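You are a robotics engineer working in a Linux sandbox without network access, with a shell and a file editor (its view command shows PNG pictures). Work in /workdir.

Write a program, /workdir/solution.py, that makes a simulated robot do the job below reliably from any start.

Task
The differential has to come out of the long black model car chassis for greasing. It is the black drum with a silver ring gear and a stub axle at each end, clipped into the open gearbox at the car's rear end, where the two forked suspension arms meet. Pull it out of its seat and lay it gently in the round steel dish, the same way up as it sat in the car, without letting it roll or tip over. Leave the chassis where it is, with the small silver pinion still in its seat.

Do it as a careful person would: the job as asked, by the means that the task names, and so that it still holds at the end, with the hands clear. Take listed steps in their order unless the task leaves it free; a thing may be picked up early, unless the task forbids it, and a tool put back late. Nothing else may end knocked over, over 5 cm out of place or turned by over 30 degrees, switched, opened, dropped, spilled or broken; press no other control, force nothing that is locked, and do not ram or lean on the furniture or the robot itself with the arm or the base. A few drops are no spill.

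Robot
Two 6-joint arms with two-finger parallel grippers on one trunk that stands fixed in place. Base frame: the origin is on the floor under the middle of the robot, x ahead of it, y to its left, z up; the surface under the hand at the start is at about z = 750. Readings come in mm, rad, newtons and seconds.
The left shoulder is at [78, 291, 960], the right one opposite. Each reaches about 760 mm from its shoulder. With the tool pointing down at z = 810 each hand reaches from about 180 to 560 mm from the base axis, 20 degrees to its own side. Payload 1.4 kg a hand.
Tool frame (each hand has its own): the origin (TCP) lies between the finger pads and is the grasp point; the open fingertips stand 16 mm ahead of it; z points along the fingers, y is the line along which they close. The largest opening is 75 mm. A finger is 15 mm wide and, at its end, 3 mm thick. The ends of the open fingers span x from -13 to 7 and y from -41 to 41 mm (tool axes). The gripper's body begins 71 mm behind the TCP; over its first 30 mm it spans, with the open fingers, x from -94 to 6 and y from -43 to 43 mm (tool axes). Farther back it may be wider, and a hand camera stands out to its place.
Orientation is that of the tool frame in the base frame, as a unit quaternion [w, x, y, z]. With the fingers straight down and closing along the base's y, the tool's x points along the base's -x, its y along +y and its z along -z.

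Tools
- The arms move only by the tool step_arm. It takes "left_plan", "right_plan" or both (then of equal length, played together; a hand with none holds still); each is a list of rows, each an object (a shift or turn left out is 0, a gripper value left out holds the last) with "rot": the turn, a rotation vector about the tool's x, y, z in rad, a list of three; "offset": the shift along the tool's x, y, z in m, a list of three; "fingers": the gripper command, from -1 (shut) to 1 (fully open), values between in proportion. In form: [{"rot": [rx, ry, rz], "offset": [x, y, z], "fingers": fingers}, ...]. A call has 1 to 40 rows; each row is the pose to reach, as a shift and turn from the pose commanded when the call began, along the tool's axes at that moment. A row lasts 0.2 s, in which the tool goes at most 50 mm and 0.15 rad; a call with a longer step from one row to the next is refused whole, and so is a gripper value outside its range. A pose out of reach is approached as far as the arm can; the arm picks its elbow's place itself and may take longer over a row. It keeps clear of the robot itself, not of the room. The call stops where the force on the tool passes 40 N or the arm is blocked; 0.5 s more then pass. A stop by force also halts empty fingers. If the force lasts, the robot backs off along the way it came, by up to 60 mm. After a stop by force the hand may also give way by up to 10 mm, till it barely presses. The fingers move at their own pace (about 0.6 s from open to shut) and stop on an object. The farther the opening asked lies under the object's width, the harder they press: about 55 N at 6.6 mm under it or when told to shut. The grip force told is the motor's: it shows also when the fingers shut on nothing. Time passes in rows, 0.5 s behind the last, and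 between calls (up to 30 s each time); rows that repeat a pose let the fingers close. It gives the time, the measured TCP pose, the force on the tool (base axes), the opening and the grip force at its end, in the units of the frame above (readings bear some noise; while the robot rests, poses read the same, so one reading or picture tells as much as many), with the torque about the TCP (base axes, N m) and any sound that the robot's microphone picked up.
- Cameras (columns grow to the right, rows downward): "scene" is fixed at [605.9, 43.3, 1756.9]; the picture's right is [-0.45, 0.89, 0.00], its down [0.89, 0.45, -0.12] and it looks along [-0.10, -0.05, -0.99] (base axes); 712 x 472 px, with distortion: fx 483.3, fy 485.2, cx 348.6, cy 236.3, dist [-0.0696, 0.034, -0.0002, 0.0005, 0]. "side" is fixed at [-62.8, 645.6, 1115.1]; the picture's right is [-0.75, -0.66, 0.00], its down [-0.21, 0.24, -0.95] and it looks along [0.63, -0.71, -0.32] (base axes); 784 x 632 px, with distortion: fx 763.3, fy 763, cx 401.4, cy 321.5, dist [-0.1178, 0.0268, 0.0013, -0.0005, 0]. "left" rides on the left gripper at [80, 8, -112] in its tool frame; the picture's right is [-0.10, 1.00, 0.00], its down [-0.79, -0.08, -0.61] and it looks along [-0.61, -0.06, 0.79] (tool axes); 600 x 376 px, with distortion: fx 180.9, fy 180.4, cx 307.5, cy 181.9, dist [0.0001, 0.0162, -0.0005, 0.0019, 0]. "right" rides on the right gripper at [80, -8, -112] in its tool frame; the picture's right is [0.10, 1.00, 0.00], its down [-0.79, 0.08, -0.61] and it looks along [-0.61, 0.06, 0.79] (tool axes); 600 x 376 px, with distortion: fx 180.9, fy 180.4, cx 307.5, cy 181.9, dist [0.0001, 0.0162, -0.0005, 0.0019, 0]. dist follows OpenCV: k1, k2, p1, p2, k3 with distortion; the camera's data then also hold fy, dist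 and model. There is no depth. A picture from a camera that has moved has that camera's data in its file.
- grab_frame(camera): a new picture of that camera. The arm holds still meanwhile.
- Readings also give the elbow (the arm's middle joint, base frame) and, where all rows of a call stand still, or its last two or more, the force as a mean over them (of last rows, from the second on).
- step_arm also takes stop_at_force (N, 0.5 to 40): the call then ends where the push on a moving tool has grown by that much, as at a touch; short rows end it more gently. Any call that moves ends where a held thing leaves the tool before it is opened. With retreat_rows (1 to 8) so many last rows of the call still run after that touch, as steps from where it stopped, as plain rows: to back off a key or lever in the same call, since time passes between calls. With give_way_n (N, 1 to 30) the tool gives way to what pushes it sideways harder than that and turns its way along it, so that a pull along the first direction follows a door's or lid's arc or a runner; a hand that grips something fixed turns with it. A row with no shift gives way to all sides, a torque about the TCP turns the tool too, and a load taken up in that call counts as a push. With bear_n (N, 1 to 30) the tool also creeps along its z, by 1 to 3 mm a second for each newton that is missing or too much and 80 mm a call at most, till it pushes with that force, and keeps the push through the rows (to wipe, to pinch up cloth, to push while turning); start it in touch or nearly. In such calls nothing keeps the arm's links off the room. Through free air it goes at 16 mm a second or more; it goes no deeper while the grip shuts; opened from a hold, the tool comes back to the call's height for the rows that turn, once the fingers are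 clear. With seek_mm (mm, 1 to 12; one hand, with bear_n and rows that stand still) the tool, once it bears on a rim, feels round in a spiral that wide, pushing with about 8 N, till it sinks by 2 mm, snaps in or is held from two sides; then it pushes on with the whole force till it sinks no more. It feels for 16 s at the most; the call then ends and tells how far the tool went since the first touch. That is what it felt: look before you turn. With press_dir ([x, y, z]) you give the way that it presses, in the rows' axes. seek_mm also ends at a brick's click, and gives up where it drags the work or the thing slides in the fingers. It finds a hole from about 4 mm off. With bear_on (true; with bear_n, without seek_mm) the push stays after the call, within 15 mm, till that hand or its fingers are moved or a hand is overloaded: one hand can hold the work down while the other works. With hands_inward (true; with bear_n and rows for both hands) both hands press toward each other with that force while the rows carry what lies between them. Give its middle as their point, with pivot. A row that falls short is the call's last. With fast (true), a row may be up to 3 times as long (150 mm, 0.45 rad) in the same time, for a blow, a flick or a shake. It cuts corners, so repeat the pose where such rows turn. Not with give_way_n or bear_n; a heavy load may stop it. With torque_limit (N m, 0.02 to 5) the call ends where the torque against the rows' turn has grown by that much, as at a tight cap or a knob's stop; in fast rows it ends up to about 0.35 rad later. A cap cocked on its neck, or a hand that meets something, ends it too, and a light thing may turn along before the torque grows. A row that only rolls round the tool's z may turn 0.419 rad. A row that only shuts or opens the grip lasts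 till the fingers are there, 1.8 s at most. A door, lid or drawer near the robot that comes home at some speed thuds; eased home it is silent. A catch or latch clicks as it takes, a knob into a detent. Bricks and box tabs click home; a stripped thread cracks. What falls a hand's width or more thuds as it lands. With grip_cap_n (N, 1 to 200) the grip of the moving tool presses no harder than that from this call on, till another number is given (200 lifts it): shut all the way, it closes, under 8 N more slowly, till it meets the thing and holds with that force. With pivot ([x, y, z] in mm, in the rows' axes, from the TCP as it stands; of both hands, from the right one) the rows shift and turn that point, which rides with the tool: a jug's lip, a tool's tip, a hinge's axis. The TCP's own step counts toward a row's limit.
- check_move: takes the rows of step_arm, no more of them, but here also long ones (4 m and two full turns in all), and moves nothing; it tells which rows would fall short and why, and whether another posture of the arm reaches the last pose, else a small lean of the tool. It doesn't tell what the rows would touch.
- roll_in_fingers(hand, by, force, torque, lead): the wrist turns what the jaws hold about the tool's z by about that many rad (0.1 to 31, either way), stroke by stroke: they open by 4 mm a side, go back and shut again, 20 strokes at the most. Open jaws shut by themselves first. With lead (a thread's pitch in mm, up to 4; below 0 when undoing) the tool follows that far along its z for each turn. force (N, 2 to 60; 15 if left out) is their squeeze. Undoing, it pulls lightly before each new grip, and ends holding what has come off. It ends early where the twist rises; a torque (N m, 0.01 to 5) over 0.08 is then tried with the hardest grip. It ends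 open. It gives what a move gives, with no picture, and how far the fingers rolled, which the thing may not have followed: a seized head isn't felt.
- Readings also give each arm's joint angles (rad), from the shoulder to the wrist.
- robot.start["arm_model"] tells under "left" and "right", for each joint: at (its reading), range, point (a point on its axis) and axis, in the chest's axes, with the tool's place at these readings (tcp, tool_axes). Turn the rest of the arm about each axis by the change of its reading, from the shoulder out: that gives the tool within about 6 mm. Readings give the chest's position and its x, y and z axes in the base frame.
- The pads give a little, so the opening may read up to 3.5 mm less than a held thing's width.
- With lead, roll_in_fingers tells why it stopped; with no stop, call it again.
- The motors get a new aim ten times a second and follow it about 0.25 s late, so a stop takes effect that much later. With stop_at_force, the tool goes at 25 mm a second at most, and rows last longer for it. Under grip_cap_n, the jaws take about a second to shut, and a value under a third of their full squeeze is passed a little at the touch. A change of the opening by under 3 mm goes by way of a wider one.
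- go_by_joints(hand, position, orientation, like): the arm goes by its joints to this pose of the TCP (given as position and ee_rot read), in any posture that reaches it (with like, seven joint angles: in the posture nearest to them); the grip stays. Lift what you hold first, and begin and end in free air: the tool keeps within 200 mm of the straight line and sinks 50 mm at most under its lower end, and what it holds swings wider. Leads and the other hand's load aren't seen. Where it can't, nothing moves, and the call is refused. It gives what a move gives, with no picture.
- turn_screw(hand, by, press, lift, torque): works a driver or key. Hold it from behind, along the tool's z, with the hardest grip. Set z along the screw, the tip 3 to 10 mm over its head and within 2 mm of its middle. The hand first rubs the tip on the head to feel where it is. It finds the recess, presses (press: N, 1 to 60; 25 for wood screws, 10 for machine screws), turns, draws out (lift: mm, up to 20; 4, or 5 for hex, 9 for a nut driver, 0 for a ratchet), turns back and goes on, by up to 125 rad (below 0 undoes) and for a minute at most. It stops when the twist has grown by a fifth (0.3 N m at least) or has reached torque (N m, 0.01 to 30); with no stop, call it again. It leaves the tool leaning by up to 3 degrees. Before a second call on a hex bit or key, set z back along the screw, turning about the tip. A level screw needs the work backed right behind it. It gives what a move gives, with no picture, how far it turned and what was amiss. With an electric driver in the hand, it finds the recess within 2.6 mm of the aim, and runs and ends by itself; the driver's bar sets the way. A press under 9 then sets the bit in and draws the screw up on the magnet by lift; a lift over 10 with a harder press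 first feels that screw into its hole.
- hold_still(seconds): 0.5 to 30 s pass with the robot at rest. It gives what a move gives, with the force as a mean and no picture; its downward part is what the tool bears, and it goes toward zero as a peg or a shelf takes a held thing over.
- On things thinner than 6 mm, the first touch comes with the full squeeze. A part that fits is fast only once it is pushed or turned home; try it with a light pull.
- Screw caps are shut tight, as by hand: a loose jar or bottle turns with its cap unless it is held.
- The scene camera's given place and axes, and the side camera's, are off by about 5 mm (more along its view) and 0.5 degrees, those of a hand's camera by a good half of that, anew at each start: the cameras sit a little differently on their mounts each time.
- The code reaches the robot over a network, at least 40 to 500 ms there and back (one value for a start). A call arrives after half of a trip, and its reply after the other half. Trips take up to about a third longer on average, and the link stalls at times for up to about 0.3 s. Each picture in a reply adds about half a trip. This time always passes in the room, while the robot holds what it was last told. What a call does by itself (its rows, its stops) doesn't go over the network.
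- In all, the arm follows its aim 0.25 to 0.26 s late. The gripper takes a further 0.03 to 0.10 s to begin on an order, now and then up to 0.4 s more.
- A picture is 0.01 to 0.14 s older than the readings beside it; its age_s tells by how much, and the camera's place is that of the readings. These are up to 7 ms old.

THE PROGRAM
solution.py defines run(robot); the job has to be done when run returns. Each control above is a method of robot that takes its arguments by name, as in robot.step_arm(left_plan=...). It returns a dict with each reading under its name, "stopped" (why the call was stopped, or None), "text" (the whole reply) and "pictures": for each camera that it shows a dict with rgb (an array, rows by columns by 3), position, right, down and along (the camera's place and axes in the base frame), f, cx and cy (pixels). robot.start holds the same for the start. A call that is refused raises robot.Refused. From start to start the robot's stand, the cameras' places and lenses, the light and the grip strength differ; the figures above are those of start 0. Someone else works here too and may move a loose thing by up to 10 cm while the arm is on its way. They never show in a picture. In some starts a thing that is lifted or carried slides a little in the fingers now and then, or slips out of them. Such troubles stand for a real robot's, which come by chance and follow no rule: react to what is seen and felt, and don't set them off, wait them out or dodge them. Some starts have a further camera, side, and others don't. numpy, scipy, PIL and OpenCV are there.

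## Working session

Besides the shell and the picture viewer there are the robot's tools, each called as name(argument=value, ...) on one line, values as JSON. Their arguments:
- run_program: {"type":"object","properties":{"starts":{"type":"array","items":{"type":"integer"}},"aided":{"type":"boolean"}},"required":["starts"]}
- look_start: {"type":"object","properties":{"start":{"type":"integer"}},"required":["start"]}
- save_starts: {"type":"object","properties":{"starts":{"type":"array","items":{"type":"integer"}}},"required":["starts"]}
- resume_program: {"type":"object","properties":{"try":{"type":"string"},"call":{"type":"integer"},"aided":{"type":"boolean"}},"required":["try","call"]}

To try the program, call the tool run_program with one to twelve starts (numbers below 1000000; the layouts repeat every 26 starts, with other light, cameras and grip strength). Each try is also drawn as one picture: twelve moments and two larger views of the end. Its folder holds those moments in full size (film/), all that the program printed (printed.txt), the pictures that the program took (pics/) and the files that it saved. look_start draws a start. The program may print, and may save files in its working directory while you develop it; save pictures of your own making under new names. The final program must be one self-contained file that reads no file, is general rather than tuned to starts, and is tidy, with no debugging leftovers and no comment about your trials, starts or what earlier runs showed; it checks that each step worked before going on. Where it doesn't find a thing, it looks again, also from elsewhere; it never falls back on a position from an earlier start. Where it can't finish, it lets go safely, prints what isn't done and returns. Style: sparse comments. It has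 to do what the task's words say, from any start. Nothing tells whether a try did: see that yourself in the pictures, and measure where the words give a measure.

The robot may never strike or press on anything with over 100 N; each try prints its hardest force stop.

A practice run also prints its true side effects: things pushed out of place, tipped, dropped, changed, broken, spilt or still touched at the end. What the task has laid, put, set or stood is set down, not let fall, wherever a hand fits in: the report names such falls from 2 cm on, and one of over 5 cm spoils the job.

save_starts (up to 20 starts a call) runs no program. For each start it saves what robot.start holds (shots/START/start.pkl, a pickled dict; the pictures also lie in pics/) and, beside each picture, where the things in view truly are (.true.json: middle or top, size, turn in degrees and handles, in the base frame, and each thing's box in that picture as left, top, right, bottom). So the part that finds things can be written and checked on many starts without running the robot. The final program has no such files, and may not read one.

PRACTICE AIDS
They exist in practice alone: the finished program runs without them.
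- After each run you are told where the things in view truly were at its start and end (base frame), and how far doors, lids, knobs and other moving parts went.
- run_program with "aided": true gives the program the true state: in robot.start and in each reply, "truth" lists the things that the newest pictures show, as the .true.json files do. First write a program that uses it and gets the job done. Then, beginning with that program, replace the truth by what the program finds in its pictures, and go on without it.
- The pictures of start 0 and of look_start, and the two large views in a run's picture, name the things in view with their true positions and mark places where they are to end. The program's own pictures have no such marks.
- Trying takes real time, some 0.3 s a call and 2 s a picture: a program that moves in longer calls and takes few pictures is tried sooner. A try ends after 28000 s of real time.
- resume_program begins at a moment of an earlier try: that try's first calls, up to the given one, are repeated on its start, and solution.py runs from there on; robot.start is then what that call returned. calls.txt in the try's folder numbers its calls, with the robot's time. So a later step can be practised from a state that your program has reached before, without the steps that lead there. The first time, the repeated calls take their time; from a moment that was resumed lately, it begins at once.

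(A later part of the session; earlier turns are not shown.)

```bash
cd /workdir/dev; cat p1_vision.py
```

```text
def pose(rot=None, at=(0, 0, 0)):
    T = np.eye(4)
    T[:3, 3] = at
    if rot is not None:
        T[:3, :3] = rot
    return T


def shift(x, y, z):
    return pose(at=(x, y, z))


def turn(axis, degrees):
    return pose(Rotation.from_euler(axis, degrees, degrees=True).as_matrix())


def apply(T, points):
    return np.asarray(points, float) @ T[:3, :3].T + T[:3, 3]


def twist(x):
    return pose(Rotation.from_rotvec(x[:3]).as_matrix(), x[3:6])


def untwist(T):
    return np.r_[Rotation.from_matrix(T[:3, :3]).as_rotvec(), T[:3, 3]]


def apart(A, B):
    return norm(A[:3, 3] - B[:3, 3])


def unit(v):
    return v / (norm(v, axis=-1, keepdims=True) + 1e-9)


def wrap(degrees, period=360):
    return (degrees + period / 2) % period - period / 2


def level(axle, at):
    """The frame with its y along an axle and its x level."""
    x = unit(np.cross(axle, (0, 0, 1)))
    return pose(np.c_[x, axle, np.cross(x, axle)], at)


def unrolled(T):
    return level(T[:3, 1], T[:3, 3])


def roll_of(T):
    x, _, z = unrolled(T)[:3, :3].T @ T[:3, 2]
    return np.degrees(np.arctan2(x, z))


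def yaw_of(T):
    return np.degrees(np.arctan2(-T[0, 1], T[1, 1]))


def rise_of(T):
    return np.degrees(np.arcsin(T[2, 1]))


class View:
    """A picture with its camera's pose T."""

    def __init__(self, picture):
        self.lens = picture
        axes = np.array([picture['right'], picture['down'], picture['along']], float).T
        self.T = pose(Rotation.from_matrix(axes).as_matrix(), picture['position'])
        self.grey = cv2.GaussianBlur(picture['rgb'].astype(np.float32).mean(2), (0, 0), 0.6)
        self.white = np.percentile(self.grey, 70)
        self.hidden = np.zeros(self.grey.shape, bool)

    def hide(self, points):
        """Ignores the part of the picture that the hull of these points (camera frame) covers."""
        mask = np.zeros(self.grey.shape, np.uint8)
        cv2.fillConvexPoly(mask, cv2.convexHull(np.round(self.pixels(points)).astype(np.int32)), 1)
        self.hidden |= cv2.dilate(mask, np.ones((5, 5))) > 0

    def pixels(self, points):
        c = self.lens
        depth = np.maximum(points[..., 2], 1)
        x, y = np.clip(points[..., 0] / depth, -2, 2), np.clip(points[..., 1] / depth, -2, 2)
        k1, k2, p1, p2, k3 = c['dist']
        r = x * x + y * y
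        gain = 1 + k1 * r + k2 * r ** 2 + k3 * r ** 3
        return np.stack([c['f'] * (x * gain + 2 * p1 * x * y + p2 * (r + 2 * x * x)) + c['cx'],
                         c['fy'] * (y * gain + p1 * (r + 2 * y * y) + 2 * p2 * x * y) + c['cy']], -1)

    def read(self, uv):
        return map_coordinates(np.where(self.hidden, np.nan, self.grey), [uv[..., 1], uv[..., 0]], order=1, cval=np.nan)

    def plan(self, frame, xs, ys):
        """The picture laid onto the xy plane of a frame; NaN where it shows nothing."""
        X, Y = np.meshgrid(xs, ys)
        return self.read(self.pixels(apply(inv(self.T) @ frame, np.dstack([X, Y, 0 * X])))) / self.white


def edge_points(segments, spacing=2.5):
    """Rows of point, direction and rod radius along segments (start, end, rod radius)."""
    rows = []
    for s in np.asarray(segments, float):
        length = norm(s[3:6] - s[:3])
        trim = min(1.5, length / 3)
        way = (s[3:6] - s[:3]) / length
        for d in np.linspace(trim, length - trim, max(2, int((length - 2 * trim) / spacing) + 1)):
            rows.append(np.r_[s[:3] + d * way, way, s[6]])
    return np.array(rows)


CAR = edge_points(CAR_EDGES)
OBSTACLES = np.vstack([CAR, edge_points(RIDGES)])[:, :3]


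def outline(view, T, model):
    """Pixels and outward normals of a model's edges; T is the model in the camera."""
    points, ways = apply(T, model[:, :3]), model[:, 3:6] @ T[:3, :3].T
    along = unit(view.pixels(points + ways) - view.pixels(points))
    return view.pixels(points + unit(np.cross(ways, points)) * model[:, 6:]), along[:, ::-1] * [1, -1]


def profiles(view, uv, normals, reach):
    steps = np.arange(-reach - 2, reach + 2.01, 0.5)
    values = view.read(uv[:, None] + normals[:, None] * steps[None, :, None])
    return steps[4:-4], np.nan_to_num(values), ~np.isnan(values).any(1)


def dark_edges(view, uv, normals, reach, contrast=0.55):
    """The steps from a dark thing to the bright table that lie nearest to an outline."""
    steps, values, ok = profiles(view, uv, normals, reach)
    inside, outside = values[:, :-8], values[:, 8:]
    valid = (inside < contrast * outside) & (outside > 0.3 * view.white)
    score = valid * (values[:, 5:-3] - values[:, 3:-5]) * np.exp(-0.5 * (steps / reach) ** 2)
    best, rows = score.argmax(1), np.arange(len(uv))
    ok &= (score[rows, best] > 0.05 * view.white) & (best > 0) & (best < len(steps) - 1)
    rise = np.maximum(np.diff(values[rows[:, None], best[:, None] + np.arange(9)]), 0) ** 2
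    fine = rise @ (np.arange(8) - 3.5) / 2 / (rise.sum(1) + 1e-9)
    return uv + normals * (steps[best] + fine)[:, None], ok


def finger_edges(view, uv, normals, reach):
    return dark_edges(view, uv, normals, reach, 0.8)


def fit(view, guess, model, find, reaches, spread):
    """Robust fit of a model's pose in the camera; also gives which edge points agree."""
    x = np.zeros(7)  # turn, shift and the picture's edge bias
    prior = np.diag(1 / np.r_[spread, 0.3] ** 2)
    for reach in reaches:
        uv, normals = outline(view, guess @ twist(x), model)
        found, ok = find(view, uv, normals, reach)

        def misfit(x):
            return ((outline(view, guess @ twist(x), model)[0] - found) * normals).sum(1) + x[6]

        r = misfit(x)
        J = np.stack([(misfit(x + e) - r) / e.sum() for e in np.diag([1e-4] * 3 + [1e-2] * 4)], 1)
        dx = np.zeros(7)
        for scale in (0.6, 0.3, 0.2, 0.2):
            w = 2 * ok / (1 + ((r + J @ dx) / (scale * reach)) ** 2) ** 2
            dx = -np.linalg.solve(J.T @ (J * w[:, None]) + prior, J.T @ (w * r) + prior @ x)
        x = x + dx
    return guess @ twist(x), ok & (np.abs(misfit(x)) < 0.8)


def best_fit(view, guesses, *how):
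    return max((fit(view, guess, *how) for guess in guesses), key=lambda f: f[1].sum())


def around(T, distance):
    return [T] + [T @ shift(*d) for d in distance * np.vstack([np.eye(3), -np.eye(3)])]


def snap(view, guess, model, span=30):
    """The likeliest poses of a dark model, from a search over turns, distances and picture shifts."""
    level = np.log(np.clip(view.grey / view.white, 0.15, 0.7))
    slopes = np.gradient(cv2.GaussianBlur(level, (0, 0), 2))
    gy, gx = [np.pad(g * ~view.hidden, 4 * span)[::2, ::2].copy() for g in slopes]
    size, found = 2 * span + 1, []
    for angles in product(range(-8, 9, 4), range(-8, 9, 4), range(-9, 10, 3)):
        for scale in 1.07 ** np.arange(-3, 4):
            T = guess @ twist(np.r_[np.radians(angles), 0, 0, 0])
            T[:3, 3] *= scale
            uv, normals = outline(view, T, model)
            cells = np.round(uv / 2).astype(int) + span
            keep = np.unique(cells[:, 0] // 2 * 4096 + cells[:, 1] // 2, return_index=True)[1]
            keep = keep[((cells[keep] >= 0) & (cells[keep] <= np.subtract(gx.shape[::-1], size))).all(1)]
            score = np.zeros((size, size), np.float32)
            for (u, v), (nu, nv) in zip(cells[keep].tolist(), normals[keep].tolist()):
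                score += nu * gx[v:v + size, u:u + size] + nv * gy[v:v + size, u:u + size]
            _, top, _, at = cv2.minMaxLoc(score / np.sqrt(len(keep) + 1))
            found.append((top, shift(*(2 * np.subtract(at, span) * T[2, 3] / view.lens['f']), 0) @ T))
    return [T for _, T in sorted(found, key=lambda f: -f[0])[:16]]


def fit_chassis(view, guess):
    """The seat's frame from high above, or None; the guess may be some centimetres off."""
    T = inv(view.T) @ guess
    for _ in range(2):
        T, agree = best_fit(view, [T] + snap(view, T, CAR), CAR, dark_edges, (7, 5, 3, 2), [0.1] * 3 + [30] * 3)
    note('car', 'any', 'wide', agree.sum(), fmt(inv(guess) @ view.T @ T), T=T)  # DBG
    return view.T @ T if agree.sum() > 165 and (view.T @ T)[2, 2] > np.cos(np.radians(12)) else None


def search_chassis(view):
    """The seat's frame from the chassis's silhouette anywhere on the table, or None."""
    cell, half = 4, 80
    xs, ys = np.arange(-50, 1250, cell), np.arange(-700, 700, cell)
    dark = np.clip((0.55 - view.plan(shift(0, 0, TABLE + 10), xs, ys)) / 0.3, 0, 1)
    dark = np.nan_to_num(dark, nan=0.5).astype(np.float32)
    best = (0.45, None)
    for yaw in range(-60, 61, 3):
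        frame = turn('z', yaw) @ shift(-190, 0, 0)
        shape = np.zeros((2 * half + 1,) * 2, np.uint8)
        for corners, value in ((SILHOUETTE, 1), (WINDOW, 0)):
            corners = apply(frame, np.c_[corners, np.zeros(len(corners))])[:, :2] / cell + half
            cv2.fillPoly(shape, [np.round(corners).astype(np.int32)], value)
        inner = shape - cv2.erode(shape, np.ones((9, 9)))
        outer = cv2.dilate(shape, np.ones((9, 9))) - shape
        kernel = (inner / inner.sum() - outer / outer.sum()).astype(np.float32)
        _, score, _, (i, j) = cv2.minMaxLoc(cv2.filter2D(dark, -1, kernel))
        if score > best[0]:
            best = score, shift(xs[i], ys[j], SEAT_HEIGHT) @ frame
    SCORE['car'] = best[0]  # DBG
    return best[1]


def gleams(view, seat, place):
    """Whether something silver shows at this place of the black chassis."""
    return (view.plan(seat @ shift(*place, 0), np.arange(-6, 7), np.arange(-6, 7)) > 0.3).any()


def search_dish(view, frame, span, heights=(0,)):
    """The rough frame of the dish's rim, within span of a level frame's origin, or None."""
    cell, margin = 2, 30
    xs = np.arange(-span - margin * cell, span + margin * cell, cell)
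    spots = np.add.outer(1j * np.arange(-margin, margin + 1), np.arange(-margin, margin + 1)) * cell

    def circles(radius, height):
        plan = view.plan(frame @ shift(0, 0, height), xs, xs)
        gy, gx = np.nan_to_num(np.gradient(cv2.GaussianBlur(np.log(np.maximum(plan, 0.25)), (0, 0), 0.7), cell))
        # Edge directions as doubled angles, so that either sign of contrast counts.
        field = (gx + 1j * gy) ** 2 / (gx ** 2 + gy ** 2 + 0.01 ** 2)
        ring = np.exp(-0.5 * ((np.abs(spots) - radius) / 1.3) ** 2)
        ring = ring / ring.sum() * np.exp(2j * np.angle(spots))
        return cv2.filter2D(field.real, -1, ring.real) + cv2.filter2D(field.imag, -1, ring.imag)

    scores = np.array([0.6 * circles(RIM_RADIUS, h) + 0.4 * circles(FLOOR_RADIUS, h - DISH_DEPTH) for h in heights])
    scores = scores[:, margin:-margin, margin:-margin]
    k, j, i = np.unravel_index(scores.argmax(), scores.shape)
    SCORE['dish'] = scores.max()  # DBG
    return frame @ shift(xs[i + margin], xs[j + margin], heights[k]) if scores.max() > 0.33 else None


def dish_outline(eye):
    """Edge points of the rim, and of the foot as far as it shows from this place."""
    a = np.radians(np.arange(0, 360, 3))
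    rim, foot = [np.c_[r * np.cos(a), r * np.sin(a), z + 0 * a, np.sin(a), -np.cos(a), 0 * a, 0 * a]
                 for r, z in ((RIM_RADIUS, 0), (FOOT_RADIUS, -FOOT_DEPTH))]
    crossing = foot[:, :2] + (eye[:2] - foot[:, :2]) * FOOT_DEPTH / (eye[2] + FOOT_DEPTH)
    return np.vstack([rim, foot[norm(crossing, axis=1) > RIM_RADIUS + 1]])


def crispness(view, uv, normals, reach):
    """How clearly a sharp step of either sign lies at each half pixel along the normals."""
    across = uv[:, None] + normals[:, None] * np.arange(-reach, reach + 0.1, 0.5)[None, :, None]
    along = (normals[:, ::-1] * [1, -1])[:, None]
    values = np.mean([view.read(across + d * along) for d in (-2, -0.7, 0.7, 2)], 0)
    slope = np.nan_to_num(np.gradient(np.log(np.maximum(values / view.white, 0.12)), 0.5, axis=1))
    return slope ** 2 / (slope ** 2 + 4 * gaussian_filter1d(np.abs(slope), 6) ** 2 + 0.008 ** 2)


def fit_dish(view, guess, reach=30):
    """The rim's frame near a guess, and the share of its visible outline that lies on sharp edges."""
    near, spread = inv(view.T) @ guess, np.array([0.025, 0.025, 0, 6, 6, 6])
    model = dish_outline(inv(near)[:3, 3])
    random = np.random.default_rng(0)
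    swarm, x = random.normal(size=(20000, 6)), np.zeros(6)
    for jitter, blur in ((0.25, 3), (0.12, 2), (0.06, 1), (0.03, 0.5), (0, 0.5)):
        uv, normals = outline(view, near @ twist(x * spread), model)
        moves = [((outline(view, near @ twist((x + e / 10) * spread), model)[0] - uv) * normals).sum(1) * 10
                 for e in np.eye(6)]
        table = gaussian_filter1d(crispness(view, uv, normals, reach), blur)
        cells = np.clip(np.round(2 * ((swarm - x) @ moves + reach)).astype(int), 0, 4 * reach)
        score = table[np.arange(len(uv)), cells].sum(1) / 120
        order = np.argsort(0.002 * (swarm ** 2).sum(1) - score)
        x = swarm[order[0]]
        swarm = np.repeat(swarm[order[:200]], 40, 0) + jitter * random.normal(size=(8000, 6))
    return guess @ twist(x * spread), score[order[0]] * 120 / max(np.isfinite(view.read(uv)).sum(), 80)


def search_clearing(view):
    """A frame on the bare table, in easy reach of the left hand and clear of everything, or None."""
    xs, ys = np.arange(230, 620, 2), np.arange(-50, 500, 2)
    plan = np.maximum(view.plan(shift(0, 0, TABLE), xs, ys), 0.01)
    slope = np.hypot(*np.gradient(cv2.GaussianBlur(np.log(plan), (0, 0), 1)))
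    bare = np.pad((slope < 0.03) & (plan > 0.4), 1).astype(np.uint8)
    room = 2 * cv2.distanceTransform(bare, cv2.DIST_L2, 5)[1:-1, 1:-1]
    score = np.minimum(room, 70) - 0.15 * np.hypot(3 * (xs - 375), ys[:, None] - 300)
    j, i = np.unravel_index(score.argmax(), score.shape)
    SCORE['room'] = room[j, i]  # DBG
    return shift(xs[i], ys[j], LYING_HEIGHT) if room[j, i] > 45 else None


def search_changes(before, view, frame, span=220):
    """Points near a level frame's origin at which two pictures of one camera differ most."""
    xs = np.arange(-span, span, 2)
    old, new = [np.log(np.maximum(v.plan(frame, xs, xs), 0.12)) for v in (before, view)]
    change = np.maximum(new - cv2.dilate(old, np.ones((3, 3))), cv2.erode(old, np.ones((3, 3))) - new)
    heat = cv2.GaussianBlur(np.clip(np.nan_to_num(change) - 0.3, 0, 1), (0, 0), 7)
    heat *= np.exp(-np.add.outer(xs ** 2, xs ** 2) / span ** 2)
    rows, columns = np.nonzero((heat == cv2.dilate(heat, np.ones((25, 25)))) & (heat > 0.01))
    SCORE['heat'] = np.sort(heat[rows, columns])[::-1].round(3).tolist()  # DBG
    order = np.argsort(-heat[rows, columns])[:3]
    return [apply(frame, (xs[i], xs[j], 0)) for j, i in zip(rows[order], columns[order])]


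def differential_marks(slant, distance=170, count=160):
    """The differential's edges, seen with its gear end slanting toward the eye.

    Each row holds a place (along, across), the way to the brighter side, the length that it
    stands for, and the shades on the darker and the brighter side.
    """
    picture, zoom = np.full((400, 800), GROUND, np.uint8), 10
    a = np.linspace(0, 2 * np.pi, 48)
    for *ends, radius, shade in sorted(PARTS, key=lambda part: -abs(sum(part[:2]) / 2 - distance * np.sin(slant))):
        rings = np.vstack([np.c_[radius * np.cos(a), y + 0 * a, radius * np.sin(a)] for y in ends])
        x, y, z = apply(turn('x', np.degrees(slant)), rings).T
        corners = np.c_[y, x] * zoom / (1 - z[:, None] / distance) + (400, 200)
        cv2.fillConvexPoly(picture, cv2.convexHull(np.round(corners).astype(np.int32)), shade)
    smooth = cv2.GaussianBlur(100 * picture, (0, 0), 3)
    v, u = np.nonzero(cv2.Canny(smooth, 30, 60, L2gradient=True))
    chosen = np.argsort(np.arctan2(v - 200, u - 400))[np.linspace(0, len(u) - 1, count).astype(int)]
    length, v, u = len(u) / count / zoom, v[chosen], u[chosen]
    ways = unit(np.stack(np.gradient(smooth.astype(float))[::-1], -1)[v, u])
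    shades = [picture[v + np.int32(s * ways[:, 1]), u + np.int32(s * ways[:, 0])] for s in (-5, 5)]
    return np.c_[(u - 400) / zoom, (v - 200) / zoom, ways, np.full(count, length), shades[0], shades[1]]


ROLLS = np.arange(-180, 180)
MARKS = np.array([differential_marks(s) for s in np.radians(np.arange(-60, 61, 2))])


def likeness(view, middles, axles, reach):
    """How well the picture shows a differential at each of these places."""
    middles, axles = apply(inv(view.T), middles), axles @ view.T[:3, :3]
    rays = unit(middles)
    across = unit(np.cross(axles, rays))
    axes = np.stack([np.cross(rays, across), across], 1)
    slants = np.degrees(np.arcsin(np.clip(-(axles * rays).sum(1), -1, 1)))
    marks = MARKS[np.clip(np.round(slants / 2).astype(int) + 30, 0, 60)]
    low, high = [view.read(view.pixels(middles[:, None] + (marks[..., :2] + s * marks[..., 2:4]) @ axes)) / view.white
                 for s in (-reach, reach)]
    dark, silver = marks[..., 5] == DARK, marks[..., 6] == SILVER
    step = np.tanh(2.5 * (high - low) / (high + low + 0.05))
    step = np.where(dark, np.where(silver, 2 * (step - 0.5), step - 0.15), np.maximum(step, 0) - 0.15)
    step -= dark * np.clip(low / 0.3 - 1, 0, 1) + silver * np.clip(2 - high / 0.15, 0, 1)
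    return np.nansum(marks[..., 4] * step, 1) / 150


def fit_differential(views, guess, spread):
    """The unrolled frame of a differential near a guess, and its likeness; spread is in x, y, z, yaw and rise."""
    start, spread = np.r_[guess[:3, 3], yaw_of(guess), rise_of(guess)], np.array(spread)
    random = np.random.default_rng(0)
    swarm = random.normal(size=(int(2000 + 10 * spread[0] * spread[3]), 5)) * spread
    for reach, jitter in ((2.5, 2), (2.2, 1.4), (1.8, 1), (1.5, 0.7), (1.2, 0.4), (1.2, 0.25), (1.2, 0)):
        swarm[:, 2] = np.clip(swarm[:, 2], -2.5 * spread[2], 2.5 * spread[2])
        middles, (yaw, rise) = swarm[:, :3] + start[:3], np.radians(swarm[:, 3:] + start[3:]).T
        axles = np.c_[-np.sin(yaw) * np.cos(rise), np.cos(yaw) * np.cos(rise), np.sin(rise)]
        batches = np.array_split(np.arange(len(swarm)), len(swarm) // 500)
        score = np.mean([np.hstack([likeness(v, middles[b], axles[b], reach) for b in batches]) for v in views], 0)
        order = np.argsort(0.004 * ((swarm / spread) ** 2).sum(1) - score)
        swarm = np.repeat(swarm[order[:150]], 20, 0) + random.normal(size=(3000, 5)) * jitter * (1, 1, 1, 2.5, 2.5)
    return level(unit(axles[order[:20]].mean(0)), middles[order[:20]].mean(0)), score[order[0]]


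def slot_light(view, frame):
    """The camera's angle round the axle, and how much of the table shows through the stub's slot."""
    near = inv(view.T) @ frame
    across = unit(np.cross(near[:3, 1], near[:3, 3]))
    spots = [(26.5, 0), (27.5, 0), (28.5, 0)], [(20.5, 0), (21.5, 0)], [(28, -7), (28, 7), (33, 0)]
    slot, stub, table = [view.read(view.pixels(near[:3, 3] + np.dot(s, [near[:3, 1], across]))) for s in spots]
    x, _, z = inv(near)[:3, 3]
    return np.degrees(np.arctan2(x, z)), (slot.mean() - stub.mean()) / np.maximum(np.median(table) - stub.mean(), 5)


def weigh_rolls(odds, sights):
    """The odds of each error in the reckoned roll, given how the slot showed from these angles."""
    angles, lights = np.transpose(sights)
    expected = np.clip(1 - np.abs(wrap(angles - ROLLS[:, None] - SLOT_ANGLE, 180)) / 15, 0, 0.8)
    misfit = np.nansum((np.clip(lights, 0, 1) - expected) ** 2, 1)
    odds = (odds / odds.max() + 1e-3) * np.exp((misfit.min() - misfit) / 0.05)
    return gaussian_filter1d(odds, 15, mode='wrap')
```

```bash
cd /workdir; cat runs/048_start215/calls.txt | grep -n -i "left the tool\|stopp" | head -20; ls runs/048_start215; head -c 1500 runs/048_start215/calls.txt; cat dev/dbg.py; cat dev/mk.py; cat dev/n2.sh
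```

```text
calls.txt
film
film.png
pics
printed.txt
solution.py
1 3.1 s step_arm
2 3.4 s grab_frame
3 6.3 s step_arm
4 6.6 s grab_frame
5 7.1 s grab_frame
6 7.5 s grab_frame
7 7.9 s grab_frame
8 8.3 s grab_frame
9 11.3 s step_arm
10 11.6 s grab_frame
11 16.4 s step_arm
12 16.6 s grab_frame
13 18.2 s step_arm
14 18.4 s grab_frame
15 20.3 s step_arm
16 23.8 s step_arm
17 24.0 s grab_frame
18 30.1 s step_arm
19 30.3 s grab_frame
20 31.9 s step_arm
21 32.2 s grab_frame
22 34.0 s step_arm
23 34.2 s grab_frame
24 35.9 s step_arm
25 36.2 s grab_frame
26 38.1 s step_arm
27 38.3 s grab_frame
28 40.5 s step_arm
29 40.7 s grab_frame
30 41.1 s grab_frame
31 43.3 s step_arm
32 43.6 s grab_frame
33 45.1 s step_arm
34 45.4 s grab_frame
35 47.7 s step_arm
36 49.9 s step_arm
37 51.4 s step_arm
38 52.9 s step_arm
39 54.5 s step_arm
40 56.0 s step_arm
41 57.8 s step_arm
42 58.0 s grab_frame
43 63.4 s step_arm
44 65.1 s step_arm
45 65.4 s grab_frame
46 65.8 s check_move
47 66.0 s check_move
48 66.3 s check_move
49 66.6 s check_move
50 69.3 s step_arm
51 70.9 s step_arm
52 76.1 s step_arm
53 79.2 s step_arm
54 81.4 s step_arm
55 83.3 s step_arm
56 88.3 s step_arm
57 91.1 s hold_still
58 91.3 s grab_frame
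59 91.7 s grab_frame
60 92.1 s check_move
61 95.3 s step_arm
62 95.5 s grab_frame
63 97.1 s check_move
64 99.3 s step_arm
65 99.6 s grab_frame
66 101.6 s step_arm
67 101.8 s grab_frame
68 103.9 s step_arm
69 104.1 s grab_frame
70 106.3 s step_arm
71 106.5 s grab_frame
72 109.2 s step_arm
73 110.4 s step_arm
74 112.3 s step_arm
75 112.6 s check_move
76 114.5 s

import pickle, builtins, sys
LOG = []
_out = open('notes.txt', 'w')
DROPS = globals().get('DROPS', [])
def fmt(T): return np.round(untwist(T) * ([57.3] * 3 + [1] * 3), 1).tolist()
def true_diff(truth):
    g = [t for t in truth if t['name'] == 'crown gear']
    if not g: return None
    g = g[0]; y = -unit(np.array(g['axis'])); z = np.subtract(g['handles'][0], g['pivot']); z = unit(z - y * (z @ y))
    return pose(np.c_[np.cross(y, z), y, z], g['pivot'])
def note(*a, truth=0, **k):
    r = [e for e in LOG if e['kind'] in ('step_arm', 'hold_still')]
    t = [e for e in LOG if 'truth' in e.get('reply', {})]
    D = true_diff(t[-1]['reply']['truth']) if truth and t else None
    if truth == 2 and D is not None:
        c = [q for e in t for q in e['reply']['truth'] if q['name'] == 'pinion in its bearings'][-1]['centre']
        D = shift(26 - c[0], -1 - c[1], -782) @ D; k['true'] = D
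    extra = '' if D is None else 'TRUE %s yaw %d rise %d roll %d' % (D[:3, 3].round().astype(int), yaw_of(D), np.degrees(np.arcsin(D[2, 1])), roll_of(D))
    a = tuple(str(x) if isinstance(x, Exception) else x for x in a)
    print(r[-1]['reply']['clock'] if r else 0, *[round(float(x), 2) if isinstance(x, (float, np.floating)) else x for x in a], extra, file=_out, flush=True)
    LOG.append(dict(kind='note', a=a, **k))
class Spy:
    def __init__(s, r): s.r = r; s.start = r.start; s.Refused = r.Refused; s.gap = 75; s.drops = [DROPS[int(r.start['left_position'][0] * 10 + r.start['right_position'][0] * 10) % len(DROPS)]] if DROPS else []; LOG.append(dict(kind='start', reply=r.start))
    def __getattr__(s, n):
        def f(**k):
            drop = False
            if n == 'step_arm' and s.drops and 'left_plan' in k and abs(s.gap - 61) < 2:
                rows = k['left_plan']; w, x, y, z = s.q
                way = norm(Rotation.from_quat([x, y, z, w]).apply(rows[-1]['offset'])[:2]) * 1000
                if way > 18:
                    if s.drops[0] > way: s.drops[0] -= way
                    else:
                        drop = True; i = int(s.drops.pop(0) / way * (len(rows) - 1)); note('DROP at', i, 'of', len(rows))
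                        k['left_plan'] = rows[:i] + [dict(x, fingers=0.85) for x in rows[i:i + 2]]
            r = getattr(s.r, n)(**k); LOG.append(dict(kind=n, args=k, reply=r))
            if n == 'step_arm':
                if drop: r['stopped'] = 'forced drop'
                s.gap = r['left_finger_gap']; s.q = r['left_ee_rot']
                odd = [l for l in r['text'].split('\n') if 'heard' in l or 'short' in l or 'reach' in l]
                if odd or r['stopped']: note('!!', odd, r['stopped'])
            return r
        return f
_run = run
def run(robot):
    try: _run(Spy(robot))
    finally:
        for e in LOG:
            if e['kind'] == 'step_arm': e['reply'] = dict(e['reply'], pictures={})
        pickle.dump(LOG, open('log.pkl', 'wb'))
_fit = fit_differential
def fit_differential(views, guess, spread):
    T, score = _fit(views, guess, spread)
    note('diff', score, fmt(inv(unrolled(guess)) @ T), 'rise %d' % np.degrees(np.arcsin(T[2, 1])), T=inv(views[0].T) @ T, mount=None)
    return T, score
CYCLES = globals().get('CYCLES', 0)
_carry = Job.carry
def carry(self, place, lay):
    global CYCLES
    left = self.left
    if CYCLES and left.widths == ALONG_AXLE:
        CYCLES -= 1; self.troubles = 0
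        rg = np.random.default_rng(int(left.pose[0, 3] * 100))
        seat = self.as_seen(self.chassis); d = rg.choice([0, 0, 4, 8, 12, 16, 22, 30, 40])
        self.lift(seat[2, 3] + 38)
        for _ in range(2): left.steer(seat @ shift(-d, rg.normal() * 1.5, 35 if d else 26) @ unrolled(np.eye(4)) @ GRIP, 9)
        left.grip(left.gap + 7); left.grip(left.gap)
        note('DROP', d)
        raise Trouble('forced')
    return _carry(self, place, lay)
Job.carry = carry

MOVED = globals().get('MOVED', 0)
_survey = Job.survey
def survey(self, search, name):
    global MOVED
    found = _survey(self, search, name)
    k = int(self.robot.start['left_position'][0] * 10)
    if MOVED and name == ('dish', 'chassis')[k % 2]:
        MOVED = 0; a = k // 2 * 2.4
        print('fake', name, round(100 * np.cos(a)), round(100 * np.sin(a)))
        return shift(100 * np.cos(a), 100 * np.sin(a), 0) @ found
    return found
Job.survey = survey
import numpy as np,sys,re,textwrap
d='/workdir/dev/'
final='final' in sys.argv
def table(name,rows,per):
    items=['('+', '.join('%g'%(round(float(v),1)+0) for v in r)+')' for r in rows]
    return name+' = [\n'+''.join('    '+', '.join(items[i:i+per])+',\n' for i in range(0,len(items),per))+']\n'
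V=np.load(d+'fingers.npy')
s=open(d+'p0_head.py').read()
s+='# Edges that stand out against the table: start, end, radius of the rod (or 0).\n'+table('CAR_EDGES',np.load(d+'S2.npy'),2)
s+="# The outlines of the left hand's fingers in the tool's frame, y from each finger's inner face.\nFINGER_EDGES = [\n"
for c in V:
    q=['('+', '.join('%g'%(round(float(v),1)+0) for v in p)+')' for p in c]
    s+='    ['+', '.join(q[:3])+',\n     '+', '.join(q[3:])+'],\n'
s+=']\n\n\n'
for f in ('p1_vision.py','p2_arm.py','p3_job.py'): s+=open(d+f).read()
for a in sys.argv[1:]:
    if '=' in a: s+='\n'+a+'\n'
if final: s=''.join(l for l in s.splitlines(True) if '# DBG' not in l)
else: s+=open(d+'dbg.py').read()
open('/workdir/solution.py','w').write(s)
for r in "$@"; do echo "== $r"; grep "DROP\|TROUBLE\|PERCH\|GRIP\|fetch\|clasped\|ROLL\| end \| !! " /workdir/runs/$r/notes.txt | grep -v "TROUBLE forced\|joint 3 at its end" | sed 's/the commanded pose is now the measured one//; s,the left arm stopped in ,,; s,(left hand): the ,,' | cut -c1-130; done
```

```bash
cd /workdir/runs; for d in 02[5-9]_* 03*_* 04*_*; do n=$(grep -c "left the tool\|slipped out" $d/printed.txt 2>/dev/null); f=$(grep -c "DROP" $d/notes.txt 2>/dev/null); e=$(tail -1 $d/printed.txt | cut -c1-70); t=$(tail -1 $d/calls.txt | awk '{print $2}'); if [ "$n" != "0" ]; then echo "$d slips=$n forced=$f t=$t $e"; fi; done; ls -d 02[5-9]_* 03*_* 04*_* | wc -l; ls -d 02[5-9]_* 03*_* 04*_* | sed 's/.*_start//' | sort -un | wc -l
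```

```text
025_start25 slips=2 forced=1 t=534.3 The differential lies in the dish.
026_start28 slips=1 forced=1 t=147.4 Not done: the differential is not laid in the dish, as the left arm st
026_start32 slips=2 forced=1 t=542.3 The differential lies in the dish.
027_start33 slips=3 forced=1 t=499.1 The differential lies in the dish.
027_start35 slips=2 forced=1 t=329.5 The differential lies in the dish.
027_start37 slips=3 forced=1 t=388.1 The differential lies in the dish.
032_start67 slips=1 forced=0 t=450.8 Not done: the differential is not laid in the dish, as the left camera
033_start67 slips=1 forced=5 t=1265.6 The differential lies in the dish.
033_start87 slips=3 forced=5 t=2116.6 The differential lies in the dish.
035_start103 slips=1 forced=1 t=436.0 The differential lies in the dish.
036_start106 slips=1 forced=1 t=316.6 The differential lies in the dish.
036_start107 slips=2 forced=1 t=422.6 The differential lies in the dish.
037_start106 slips=1 forced=1 t=316.3 The differential lies in the dish.
037_start110 slips=2 forced=1 t=575.4 The differential lies in the dish.
037_start115 slips=1 forced=1 t=473.8 The differential lies in the dish.
037_start118 slips=1 forced=1 t=370.0 The differential lies in the dish.
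046_start121 slips=1 forced=0 t=297.6 The differential lies in the dish.
048_start215 slips=9 forced= t=1138.1 Not done: the differential is not laid in the dish, as the differentia
048_start217 slips=5 forced= t=708.6 The differential lies in the dish.
109
92
```

```bash
cd /workdir; cat dev/r.sh; cat dev/ed.py; nproc; free -g | head -2; df -h /workdir | tail -1
```

```text
cd /workdir/dev; PYTHONPATH=/workdir/dev:$PYTHONPATH python3 "$@"
class F:
    def __init__(s,n): s.n=n; s.s=open('/workdir/dev/'+n).read()
    def __enter__(s): return s
    def __exit__(s,*a):
        if a[0] is None: open('/workdir/dev/'+s.n,'w').write(s.s)
    def rep(s,a,b):
        assert s.s.count(a)==1,(s.s.count(a),a)
        s.s=s.s.replace(a,b)
    def span(s,a,b,t):
        i=s.s.index(a); j=s.s.index(b,i) if b else len(s.s); s.s=s.s[:i]+t+s.s[j:]
2
               total        used        free      shared  buff/cache   available
Mem:               3           0           3           0           0           3
/dev/vda        252G   11G   71G  13% /
```

```bash
cd /workdir/dev; python3 mk.py; md5sum ../solution.py
```

```text
041651e825eef240f1cc1064cae8717d  ../solution.py
```

run_program(starts=[215,217], aided=true)

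```text
start 215: the program ran to its end; ended at 502 s after 344 calls; force stops 0; side effects: none; picture: runs/049_start215/film.png
truly, at the start (base frame, mm): model car chassis middle [592.0, 20.0, 766.0], turned -90.0 degrees; steel parts dish middle [280.0, 200.0, 760.0], turned -90.0 degrees; right suspension arm middle [402.0, -29.0, 779.0], turned to -0.0 degrees (shut 0.0, open 22.0); differential middle [406.0, 22.0, 782.0], turned -90.0 degrees; crown gear middle [406.0, 25.0, 782.0], turned to -0.0 degrees (shut 0.0, open 360.0); pinion shaft middle [431.0, 21.0, 782.0], turned to -0.0 degrees (shut 0.0, open 360.0); pinion in its bearings middle [432.0, 21.0, 782.0], turned -90.0 degrees; drive shaft middle [478.0, -340.0, 753.0], turned -94.0 degrees; left suspension arm middle [403.0, 67.0, 777.0], turned to -0.0 degrees (shut 0.0, open 22.0); steel washer middle [277.0, 226.0, 755.0], turned -50.0 degrees; steel washer middle [298.0, 222.0, 755.0], turned -90.0 degrees; drive shaft middle [500.0, -340.0, 753.0], turned -84.0 degrees; wheel nut middle [415.0, -415.0, 780.0], turned -70.0 degrees; hub carrier middle [418.0, -414.0, 766.0], turned -70.0 degrees; model rear wing middle [590.0, -350.0, 781.0], turned -6.0 degrees; wheel nut middle [415.0, -460.0, 780.0], turned -120.0 degrees
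truly, at the end (base frame, mm): model car chassis middle [592.0, 20.0, 766.0], turned -90.0 degrees; steel parts dish middle [280.0, 200.0, 760.0], turned -90.0 degrees; steel washer middle [277.0, 226.0, 755.0], turned -50.0 degrees; steel washer middle [298.0, 222.0, 755.0], turned -90.0 degrees; crown gear middle [288.0, 197.0, 769.0], turned to 24.3 degrees (shut 0.0, open 360.0); differential middle [286.0, 195.0, 768.0], turned -148.0 degrees; small screwdriver middle [486.0, 364.0, 758.0], turned 7.0 degrees; 3 mm silver hex key middle [462.0, 409.0, 751.0], turned -10.0 degrees; right suspension arm middle [402.0, -28.0, 779.0], turned to -0.0 degrees (shut 0.0, open 22.0); drive shaft middle [478.0, -340.0, 753.0], turned -94.0 degrees; hub carrier middle [418.0, -414.0, 766.0], turned -70.0 degrees; drive shaft middle [500.0, -340.0, 753.0], turned -84.0 degrees; pinion shaft middle [431.0, 22.0, 782.0], turned to 0.4 degrees (shut 0.0, open 360.0); pinion in its bearings middle [432.0, 22.0, 782.0], turned -90.0 degrees; white cap middle [560.0, 311.0, 758.0], turned 39.0 degrees; art brush middle [515.0, 480.0, 755.0], turned 2.0 degrees
truly, parts that move: right suspension arm turns from 0 (shut) to 22 (open) degrees: -0 at the start, -0 to -0 on the way, -0 at the end; crown gear turns from 0 (shut) to 360 (open) degrees: -0 at the start, -0 to 24.3 on the way, 24.3 at the end; pinion shaft turns from 0 (shut) to 360 (open) degrees: -0 at the start, -0 to 0.4 on the way, 0.4 at the end; left suspension arm turns from 0 (shut) to 22 (open) degrees: -0 at the start, -0 to -0 on the way, -0 at the end
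Trying again, as the left arm stopped in row 10 (left hand): the held thing left the tool.
Trying again, as the differential is not where it was laid.
Trying again, as the left arm stopped in row 8 (left hand): the held thing left the tool.
The differential lies in the dish.

start 217: the program ran to its end; ended at 533 s after 373 calls; force stops 0; side effects: none; picture: runs/049_start217/film.png
truly, at the start (base frame, mm): model car chassis middle [642.0, 70.0, 766.0], turned -90.0 degrees; steel parts dish middle [330.0, 250.0, 760.0], turned -90.0 degrees; right suspension arm middle [452.0, 22.0, 779.0], turned to -0.0 degrees (shut 0.0, open 22.0); differential middle [456.0, 72.0, 782.0], turned -90.0 degrees; crown gear middle [456.0, 75.0, 782.0], turned to -0.0 degrees (shut 0.0, open 360.0); steel washer middle [327.0, 276.0, 755.0], turned -50.0 degrees; steel washer middle [348.0, 272.0, 755.0], turned -90.0 degrees; pinion shaft middle [481.0, 71.0, 782.0], turned to -0.0 degrees (shut 0.0, open 360.0); pinion in its bearings middle [482.0, 71.0, 782.0], turned -90.0 degrees; left suspension arm middle [453.0, 117.0, 777.0], turned to -0.0 degrees (shut 0.0, open 22.0); drive shaft middle [528.0, -290.0, 753.0], turned -94.0 degrees; wheel nut middle [465.0, -365.0, 780.0], turned -70.0 degrees; hub carrier middle [468.0, -364.0, 766.0], turned -70.0 degrees; drive shaft middle [550.0, -290.0, 753.0], turned -84.0 degrees; hub carrier middle [467.0, -411.0, 766.0], turned -120.0 degrees; 2 mm black hex key middle [600.0, 175.0, 751.0], turned -102.0 degrees
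truly, at the end (base frame, mm): model car chassis middle [638.0, 71.0, 766.0], turned -87.0 degrees; steel parts dish middle [330.0, 250.0, 760.0], turned -90.0 degrees; steel washer middle [327.0, 276.0, 755.0], turned -50.0 degrees; crown gear middle [334.0, 253.0, 769.0], turned to 6.6 degrees (shut 0.0, open 360.0); differential middle [334.0, 250.0, 768.0], turned -90.0 degrees; steel washer middle [348.0, 272.0, 755.0], turned -90.0 degrees; small screwdriver middle [535.0, 414.0, 758.0], turned 7.0 degrees; wheel nut middle [465.0, -365.0, 780.0], turned -70.0 degrees; 3 mm silver hex key middle [512.0, 459.0, 751.0], turned -10.0 degrees; hub carrier middle [468.0, -364.0, 766.0], turned -70.0 degrees; left suspension arm middle [446.0, 109.0, 777.0], turned to -0.0 degrees (shut 0.0, open 22.0); right suspension arm middle [450.0, 14.0, 779.0], turned to -0.0 degrees (shut 0.0, open 22.0); drive shaft middle [528.0, -290.0, 753.0], turned -94.0 degrees; hub carrier middle [467.0, -411.0, 766.0], turned -120.0 degrees; drive shaft middle [550.0, -290.0, 753.0], turned -84.0 degrees; pinion shaft middle [477.0, 64.0, 782.0], turned to 0.3 degrees (shut 0.0, open 360.0)
truly, parts that move: right suspension arm turns from 0 (shut) to 22 (open) degrees: -0 at the start, -0 to -0 on the way, -0 at the end; crown gear turns from 0 (shut) to 360 (open) degrees: -0 at the start, -3 to 6.6 on the way, 6.6 at the end; pinion shaft turns from 0 (shut) to 360 (open) degrees: -0 at the start, -0 to 0.3 on the way, 0.3 at the end; left suspension arm turns from 0 (shut) to 22 (open) degrees: -0 at the start, -0 to -0 on the way, -0 at the end
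Trying again, as the differential has not come out.
The differential lies in the dish.
```

```bash
cd /workdir; for r in 049_start215 049_start217; do echo == $r; grep "TROUBLE\|PERCH\|GRIP\|fetch\|clasped\|ROLL\| end \| !! \|rest\|aside\|laid\|PICK\|yaw\|changes\|pull" runs/$r/notes.txt | grep -v "joint 3 at its end" | sed 's/the commanded pose is now the measured one//; s,the left arm stopped in ,,; s,(left hand): the ,,' | cut -c1-150; done
```

```text
== 049_start215
40.0 GRIP 61.5 [-0.1, 0.4, 0.3, -0.5, 0.3, -0.5] TRUE [406  23 782] yaw 0 rise 0 roll 0
51.2 pull 0.3 
52.8 !! ['heard: pop'] None 
52.8 pull 1.6 
54.5 pull 4.1 
56.0 pull 8.3 
64.9 yaw -60 0.0 
69.1 !! [] stopped in row 10 held thing left the tool;  
69.1 TROUBLE row 10 held thing left the tool TRUE [367   7 795] yaw -14 rise 63 roll 13
81.5 changes [[360.0, -7.0, 769.0]] [0.4429999887943268] TRUE [367   7 795] yaw -14 rise 63 roll 13
108.3 PERCH 4 0.36 [-38.4 -16.9  14.4] -13.64 62.95 TRUE [-39 -16  13] yaw -14 rise 63 roll 13
108.3 fetch 24 [16, 16, 4, 3] 
138.8 PICK [0.0, -0.2, 0.0, 0.0, -0.0, -1.9] TRUE [367   7 795] yaw -14 rise 63 roll 13
140.8 clasped 9.0 TRUE [367   7 795] yaw -15 rise 63 roll 14
140.8 yaw 0 0.0 
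147.3 !! ['left hand out of reach, approached as far as the arm can: row 3 (row 3: joint 6 at its end (1 is at the shoulder); short by 9.0 mm and 0.0 
186.9 aside [2.4, 2.5, 0.3, 0.3, -8.1, 5.9] TRUE [381 282 764] yaw -4 rise 16 roll 1
195.9 TROUBLE the differential is not where it was laid TRUE [375 281 764] yaw 1 rise 17 roll -19
206.5 changes [[381.0, 259.0, 769.0], [263.0, 359.0, 769.0], [273.0, 313.0, 769.0]] [0.4650000035762787, 0.04399999976158142, 0.041999999433755875, 0.
210.7 rest [9.7, -0.1, -1.1, 371.6, 275.5, 766.5] rolled -0.99 0.84 TRUE [375 281 764] yaw 1 rise 17 roll -19
210.7 fetch 6 [17, 16, 15, 14] 
226.4 PICK [0.1, 0.1, -0.0, -1.0, 0.2, -1.5] TRUE [375 281 764] yaw 1 rise 17 roll -19
228.3 clasped 31.0 TRUE [375 281 764] yaw 2 rise 16 roll -19
228.3 yaw 0 0.0 
254.6 aside [0.3, 0.4, 0.4, 1.1, -2.0, -6.2] TRUE [378 296 764] yaw 1 rise 16 roll -19
263.9 rest [10.9, -0.0, -0.5, 373.8, 292.5, 768.4] rolled -2.18 0.94 TRUE [378 296 764] yaw 1 rise 16 roll -19
277.0 ROLL -37.06 False TRUE [378 296 764] yaw 1 rise 16 roll -19
290.1 PICK [-0.1, -0.2, -0.4, 0.5, -1.3, 2.2] TRUE [378 296 764] yaw 1 rise 16 roll -19
292.0 clasped 61.2 TRUE [377 294 764] yaw 1 rise 16 roll -15
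292.0 yaw 0 0.0 
318.2 aside [-0.0, 0.4, -0.2, 1.4, 1.5, -5.9] TRUE [376 291 765] yaw 0 rise 13 roll 25
324.9 rest [13.1, -0.0, -0.2, 371.0, 286.2, 769.2] rolled -1.54 2.31 TRUE [375 289 764] yaw 1 rise 16 roll 18
337.7 ROLL 21.31 True TRUE [375 289 764] yaw 1 rise 16 roll 18
353.0 PICK [0.0, 0.2, -0.0, -0.2, -0.1, -1.8] TRUE [375 289 764] yaw 1 rise 16 roll 18
355.0 clasped 61.5 TRUE [375 288 764] yaw 0 rise 15 roll 19
355.0 yaw -60 0.0 
359.0 !! [] stopped in row 8 held thing left the tool;  
359.0 TROUBLE row 8 held thing left the tool TRUE [368 282 764] yaw -3 rise 16 roll 15
369.3 changes [[373.0, 260.0, 769.0]] [0.4819999933242798] TRUE [368 282 764] yaw -3 rise 16 roll 15
373.5 rest [10.8, -0.5, -5.0, 363.1, 277.0, 768.2] rolled 9.84 32.72 TRUE [368 282 764] yaw -3 rise 16 roll 15
373.5 fetch 6 [17, 16, 15, 14] 
388.8 PICK [-0.0, 0.3, 0.0, -1.3, 0.4, -2.0] TRUE [368 282 764] yaw -3 rise 16 roll 15
390.8 clasped 31.2 TRUE [367 282 764] yaw -1 rise 16 roll 15
390.8 yaw 0 21.0 
420.1 aside [0.7, 0.6, 0.1, 0.4, -3.8, -3.9] TRUE [380 297 764] yaw 2 rise 15 roll 3
429.2 rest [12.4, 0.4, 3.4, 374.3, 292.3, 767.7] rolled -12.23 11.5 TRUE [378 296 764] yaw 5 rise 16 roll -1
442.5 ROLL 0.5 True TRUE [378 296 764] yaw 5 rise 16 roll -1
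457.1 PICK [-0.0, -0.1, -0.2, 0.1, 0.2, 1.6] TRUE [378 296 764] yaw 5 rise 16 roll -1
459.1 clasped 61.5 TRUE [378 294 764] yaw 4 rise 16 roll -1
459.1 yaw -60 0.0 
487.5 laid [10.0, -1.0, -0.1, 4.6, 5.0, 0.4] TRUE [288 196 769] yaw -58 rise 10 roll 3
494.0 rest [9.4, -5.7, -61.9, 280.1, 195.6, 767.8] rolled 3.76 3.92 TRUE [285 195 768] yaw -57 rise 16 roll 0
501.5 end (np.float64(0.0), np.True_) TRUE [285 195 768] yaw -57 rise 16 roll 0
== 049_start217
43.1 GRIP 61.6 [0.1, 0.0, 0.1, -0.4, 0.2, -0.5] TRUE [456  72 782] yaw 0 rise 0 roll 0
54.4 pull -0.2 
55.9 !! ['heard: pop'] None 
55.9 pull 1.7 
57.5 pull 4.4 
59.1 pull 6.0 
61.4 TROUBLE the differential has not come out TRUE [456  67 782] yaw 0 rise 4 roll 0
77.5 changes [[452.0, 62.0, 769.0], [414.0, 124.0, 769.0], [456.0, 124.0, 769.0]] [0.2460000067949295, 0.12800000607967377, 0.11900000274181366, 0.105
133.4 PERCH 4 0.14 [ 1.5 -4.6  1.5] -2.67 0.26 TRUE [ 1 -5  0] yaw 0 rise 2 roll 0
186.8 GRIP 61.2 [-0.3, 0.2, -0.1, -1.8, 0.8, 0.2] TRUE [453  60 782] yaw 0 rise 2 roll 0
198.0 pull -0.5 
199.5 pull 2.5 
201.1 pull 4.3 
202.7 pull 9.1 
212.0 yaw 0 27.0 
247.3 aside [-0.3, -1.3, 0.2, -7.8, 1.6, 2.2] TRUE [408 356 765] yaw 0 rise 9 roll -18
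254.9 rest [14.5, -0.2, -1.3, 407.3, 354.5, 766.3] rolled 0.82 24.55 TRUE [408 352 764] yaw 0 rise 16 roll -19
268.2 ROLL 74.55 False TRUE [408 352 764] yaw 0 rise 16 roll -19
284.5 PICK [0.2, -0.4, 0.3, 2.4, 0.5, 0.7] TRUE [408 352 764] yaw 0 rise 16 roll -19
286.5 clasped 61.2 TRUE [405 353 764] yaw 0 rise 16 roll -14
286.5 yaw 0 24.0 
319.6 aside [-0.9, -3.0, 0.4, -12.3, 3.9, 3.6] TRUE [412 357 765] yaw 0 rise 9 roll -71
327.2 rest [13.7, -0.3, -2.1, 412.7, 353.1, 765.1] rolled 3.53 22.52 TRUE [412 350 764] yaw 0 rise 16 roll -71
340.6 ROLL -87.48 False TRUE [412 350 764] yaw 0 rise 16 roll -71
355.9 PICK [0.2, -0.2, 0.0, 0.4, 1.2, 1.8] TRUE [412 350 764] yaw 0 rise 16 roll -71
357.9 clasped 61.2 TRUE [413 351 764] yaw 0 rise 16 roll -75
357.9 yaw 0 -36.0 
385.4 aside [0.1, 0.5, -0.1, 0.5, 0.1, 4.5] TRUE [394 355 765] yaw 0 rise 10 roll -24
392.5 rest [14.4, -0.2, -1.7, 394.1, 354.7, 766.0] rolled 1.97 -35.45 TRUE [394 352 764] yaw 0 rise 17 roll -19
406.1 ROLL -41.45 False TRUE [394 352 764] yaw 0 rise 17 roll -19
421.1 PICK [-0.2, -0.1, 0.0, 1.6, -0.5, 3.0] TRUE [394 352 764] yaw 0 rise 17 roll -19
423.1 clasped 61.6 TRUE [395 352 764] yaw -1 rise 17 roll -18
423.1 yaw 0 0.0 
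451.6 aside [0.1, -0.2, -0.3, -1.7, -0.5, 3.5] TRUE [396 354 765] yaw 0 rise 10 roll 19
458.5 rest [14.7, -0.2, -1.2, 395.8, 352.0, 765.5] rolled 1.3 -0.85 TRUE [395 350 764] yaw 0 rise 16 roll 19
471.6 ROLL 16.15 True TRUE [395 350 764] yaw 0 rise 16 roll 19
487.7 PICK [0.1, -0.0, 0.2, 0.9, 0.4, -0.2] TRUE [395 350 764] yaw 0 rise 16 roll 19
489.6 clasped 61.2 TRUE [395 350 764] yaw 0 rise 16 roll 19
489.6 yaw 0 0.0 
517.3 laid [9.1, -0.4, 0.0, 2.0, 3.2, 1.1] TRUE [334 253 769] yaw 0 rise 9 roll 0
523.9 rest [15.9, -0.2, -1.4, 334.4, 246.0, 775.6] rolled 1.0 -1.4 TRUE [334 250 768] yaw 0 rise 16 roll 0
532.4 end (np.float64(0.0), np.True_) TRUE [334 250 768] yaw 0 rise 16 roll 0
```

```bash
cd /workdir/runs/048_start215; ls pics | wc -l; ls pics | head -8; awk '$2>640 && $2<860' calls.txt | tr '\n' ';' | sed 's/ s step_arm/S/g; s/ s grab_frame/G/g; s/ s check_move/c/g; s/ s hold_still/H/g'; echo; cat pics/$(ls pics | grep json | sed -n 10p)
```

```text
418
000_left.json
000_left.png
000_right.json
000_right.png
000_scene.json
000_scene.png
000_side.json
000_side.png
455 641.0S;456 642.6S;457 644.1S;458 645.7S;459 647.6S;460 649.6S;461 651.2S;462 654.9S;463 655.2G;464 657.3S;465 657.6G;466 659.7S;467 660.0G;468 661.8S;469 662.0G;470 664.0S;471 664.3G;472 666.1S;473 666.4G;474 668.4S;475 668.6G;476 669.4c;477 671.0S;478 671.2G;479 673.2S;480 673.5G;481 675.5S;482 675.7G;483 678.1S;484 678.3G;485 680.7S;486 681.9S;487 683.0S;488 685.0S;489 685.3c;490 685.6c;491 685.8c;492 686.0c;493 688.4S;494 689.7S;495 693.7S;496 695.8S;497 697.6S;498 702.5S;499 705.3H;500 705.5G;501 705.9G;502 706.3c;503 709.5S;504 709.7G;505 711.2c;506 713.7S;507 714.0G;508 715.9S;509 716.2G;510 718.2S;511 718.4G;512 720.6S;513 720.8G;514 723.1S;515 724.4S;516 726.3S;517 726.6c;518 728.7S;519 729.9S;520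 732.3S;521 734.5S;522 736.2S;523 737.9S;524 740.7H;525 740.9G;526 741.3G;527 741.8c;528 745.1S;529 745.3G;530 746.8c;531 749.7S;532 750.0G;533 751.9S;534 752.1G;535 754.1S;536 754.3G;537 756.7S;538 756.9G;539 759.2S;540 760.3S;541 762.3S;542 762.5c;543 764.7S;544 766.0S;545 767.0S;546 769.2S;547 771.1S;548 772.7S;549 775.4H;550 775.6G;551 776.0G;552 776.4c;553 779.5S;554 779.8G;555 781.3c;556 783.0S;557 783.3G;558 784.7c;559 787.2S;560 787.4G;561 789.3S;562 789.6G;563 791.5S;564 791.8G;565 794.0S;566 794.2G;567 796.1S;568 796.4G;569 798.7S;570 799.9S;571 801.8S;572 802.1c;573 804.0S;574 805.4S;575 808.1S;576 810.1S;577 811.4S;578 813.0S;579 814.5S;580 816.1S;581 817.6S;582 819.2S;583 821.3S;584 824.1S;585 825.9S;586 828.6H;587 828.9G;588 829.3G;589 829.7c;590 832.8S;591 833.1G;592 834.5c;593 836.4S;594 836.7G;595 838.6S;596 838.9G;597 840.8S;598 841.0G;599 843.3S;600 843.5G;601 845.8S;602 847.1S;603 849.1S;604 849.3c;605 851.7S;606 853.3S;607 857.1S;608 859.1S;
{"position": [762.8, 173.6, 2071.8], "right": [-0.4034, 0.915, 0.0], "down": [0.879, 0.3875, -0.2778], "along": [-0.2542, -0.1121, -0.9606], "f": 596.9, "cx": 348.6, "cy": 236.3, "fy": 599.2, "dist": [-0.0696, 0.034, -0.0002, 0.0005, 0], "model": "radial", "age_s": 0.038}
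```

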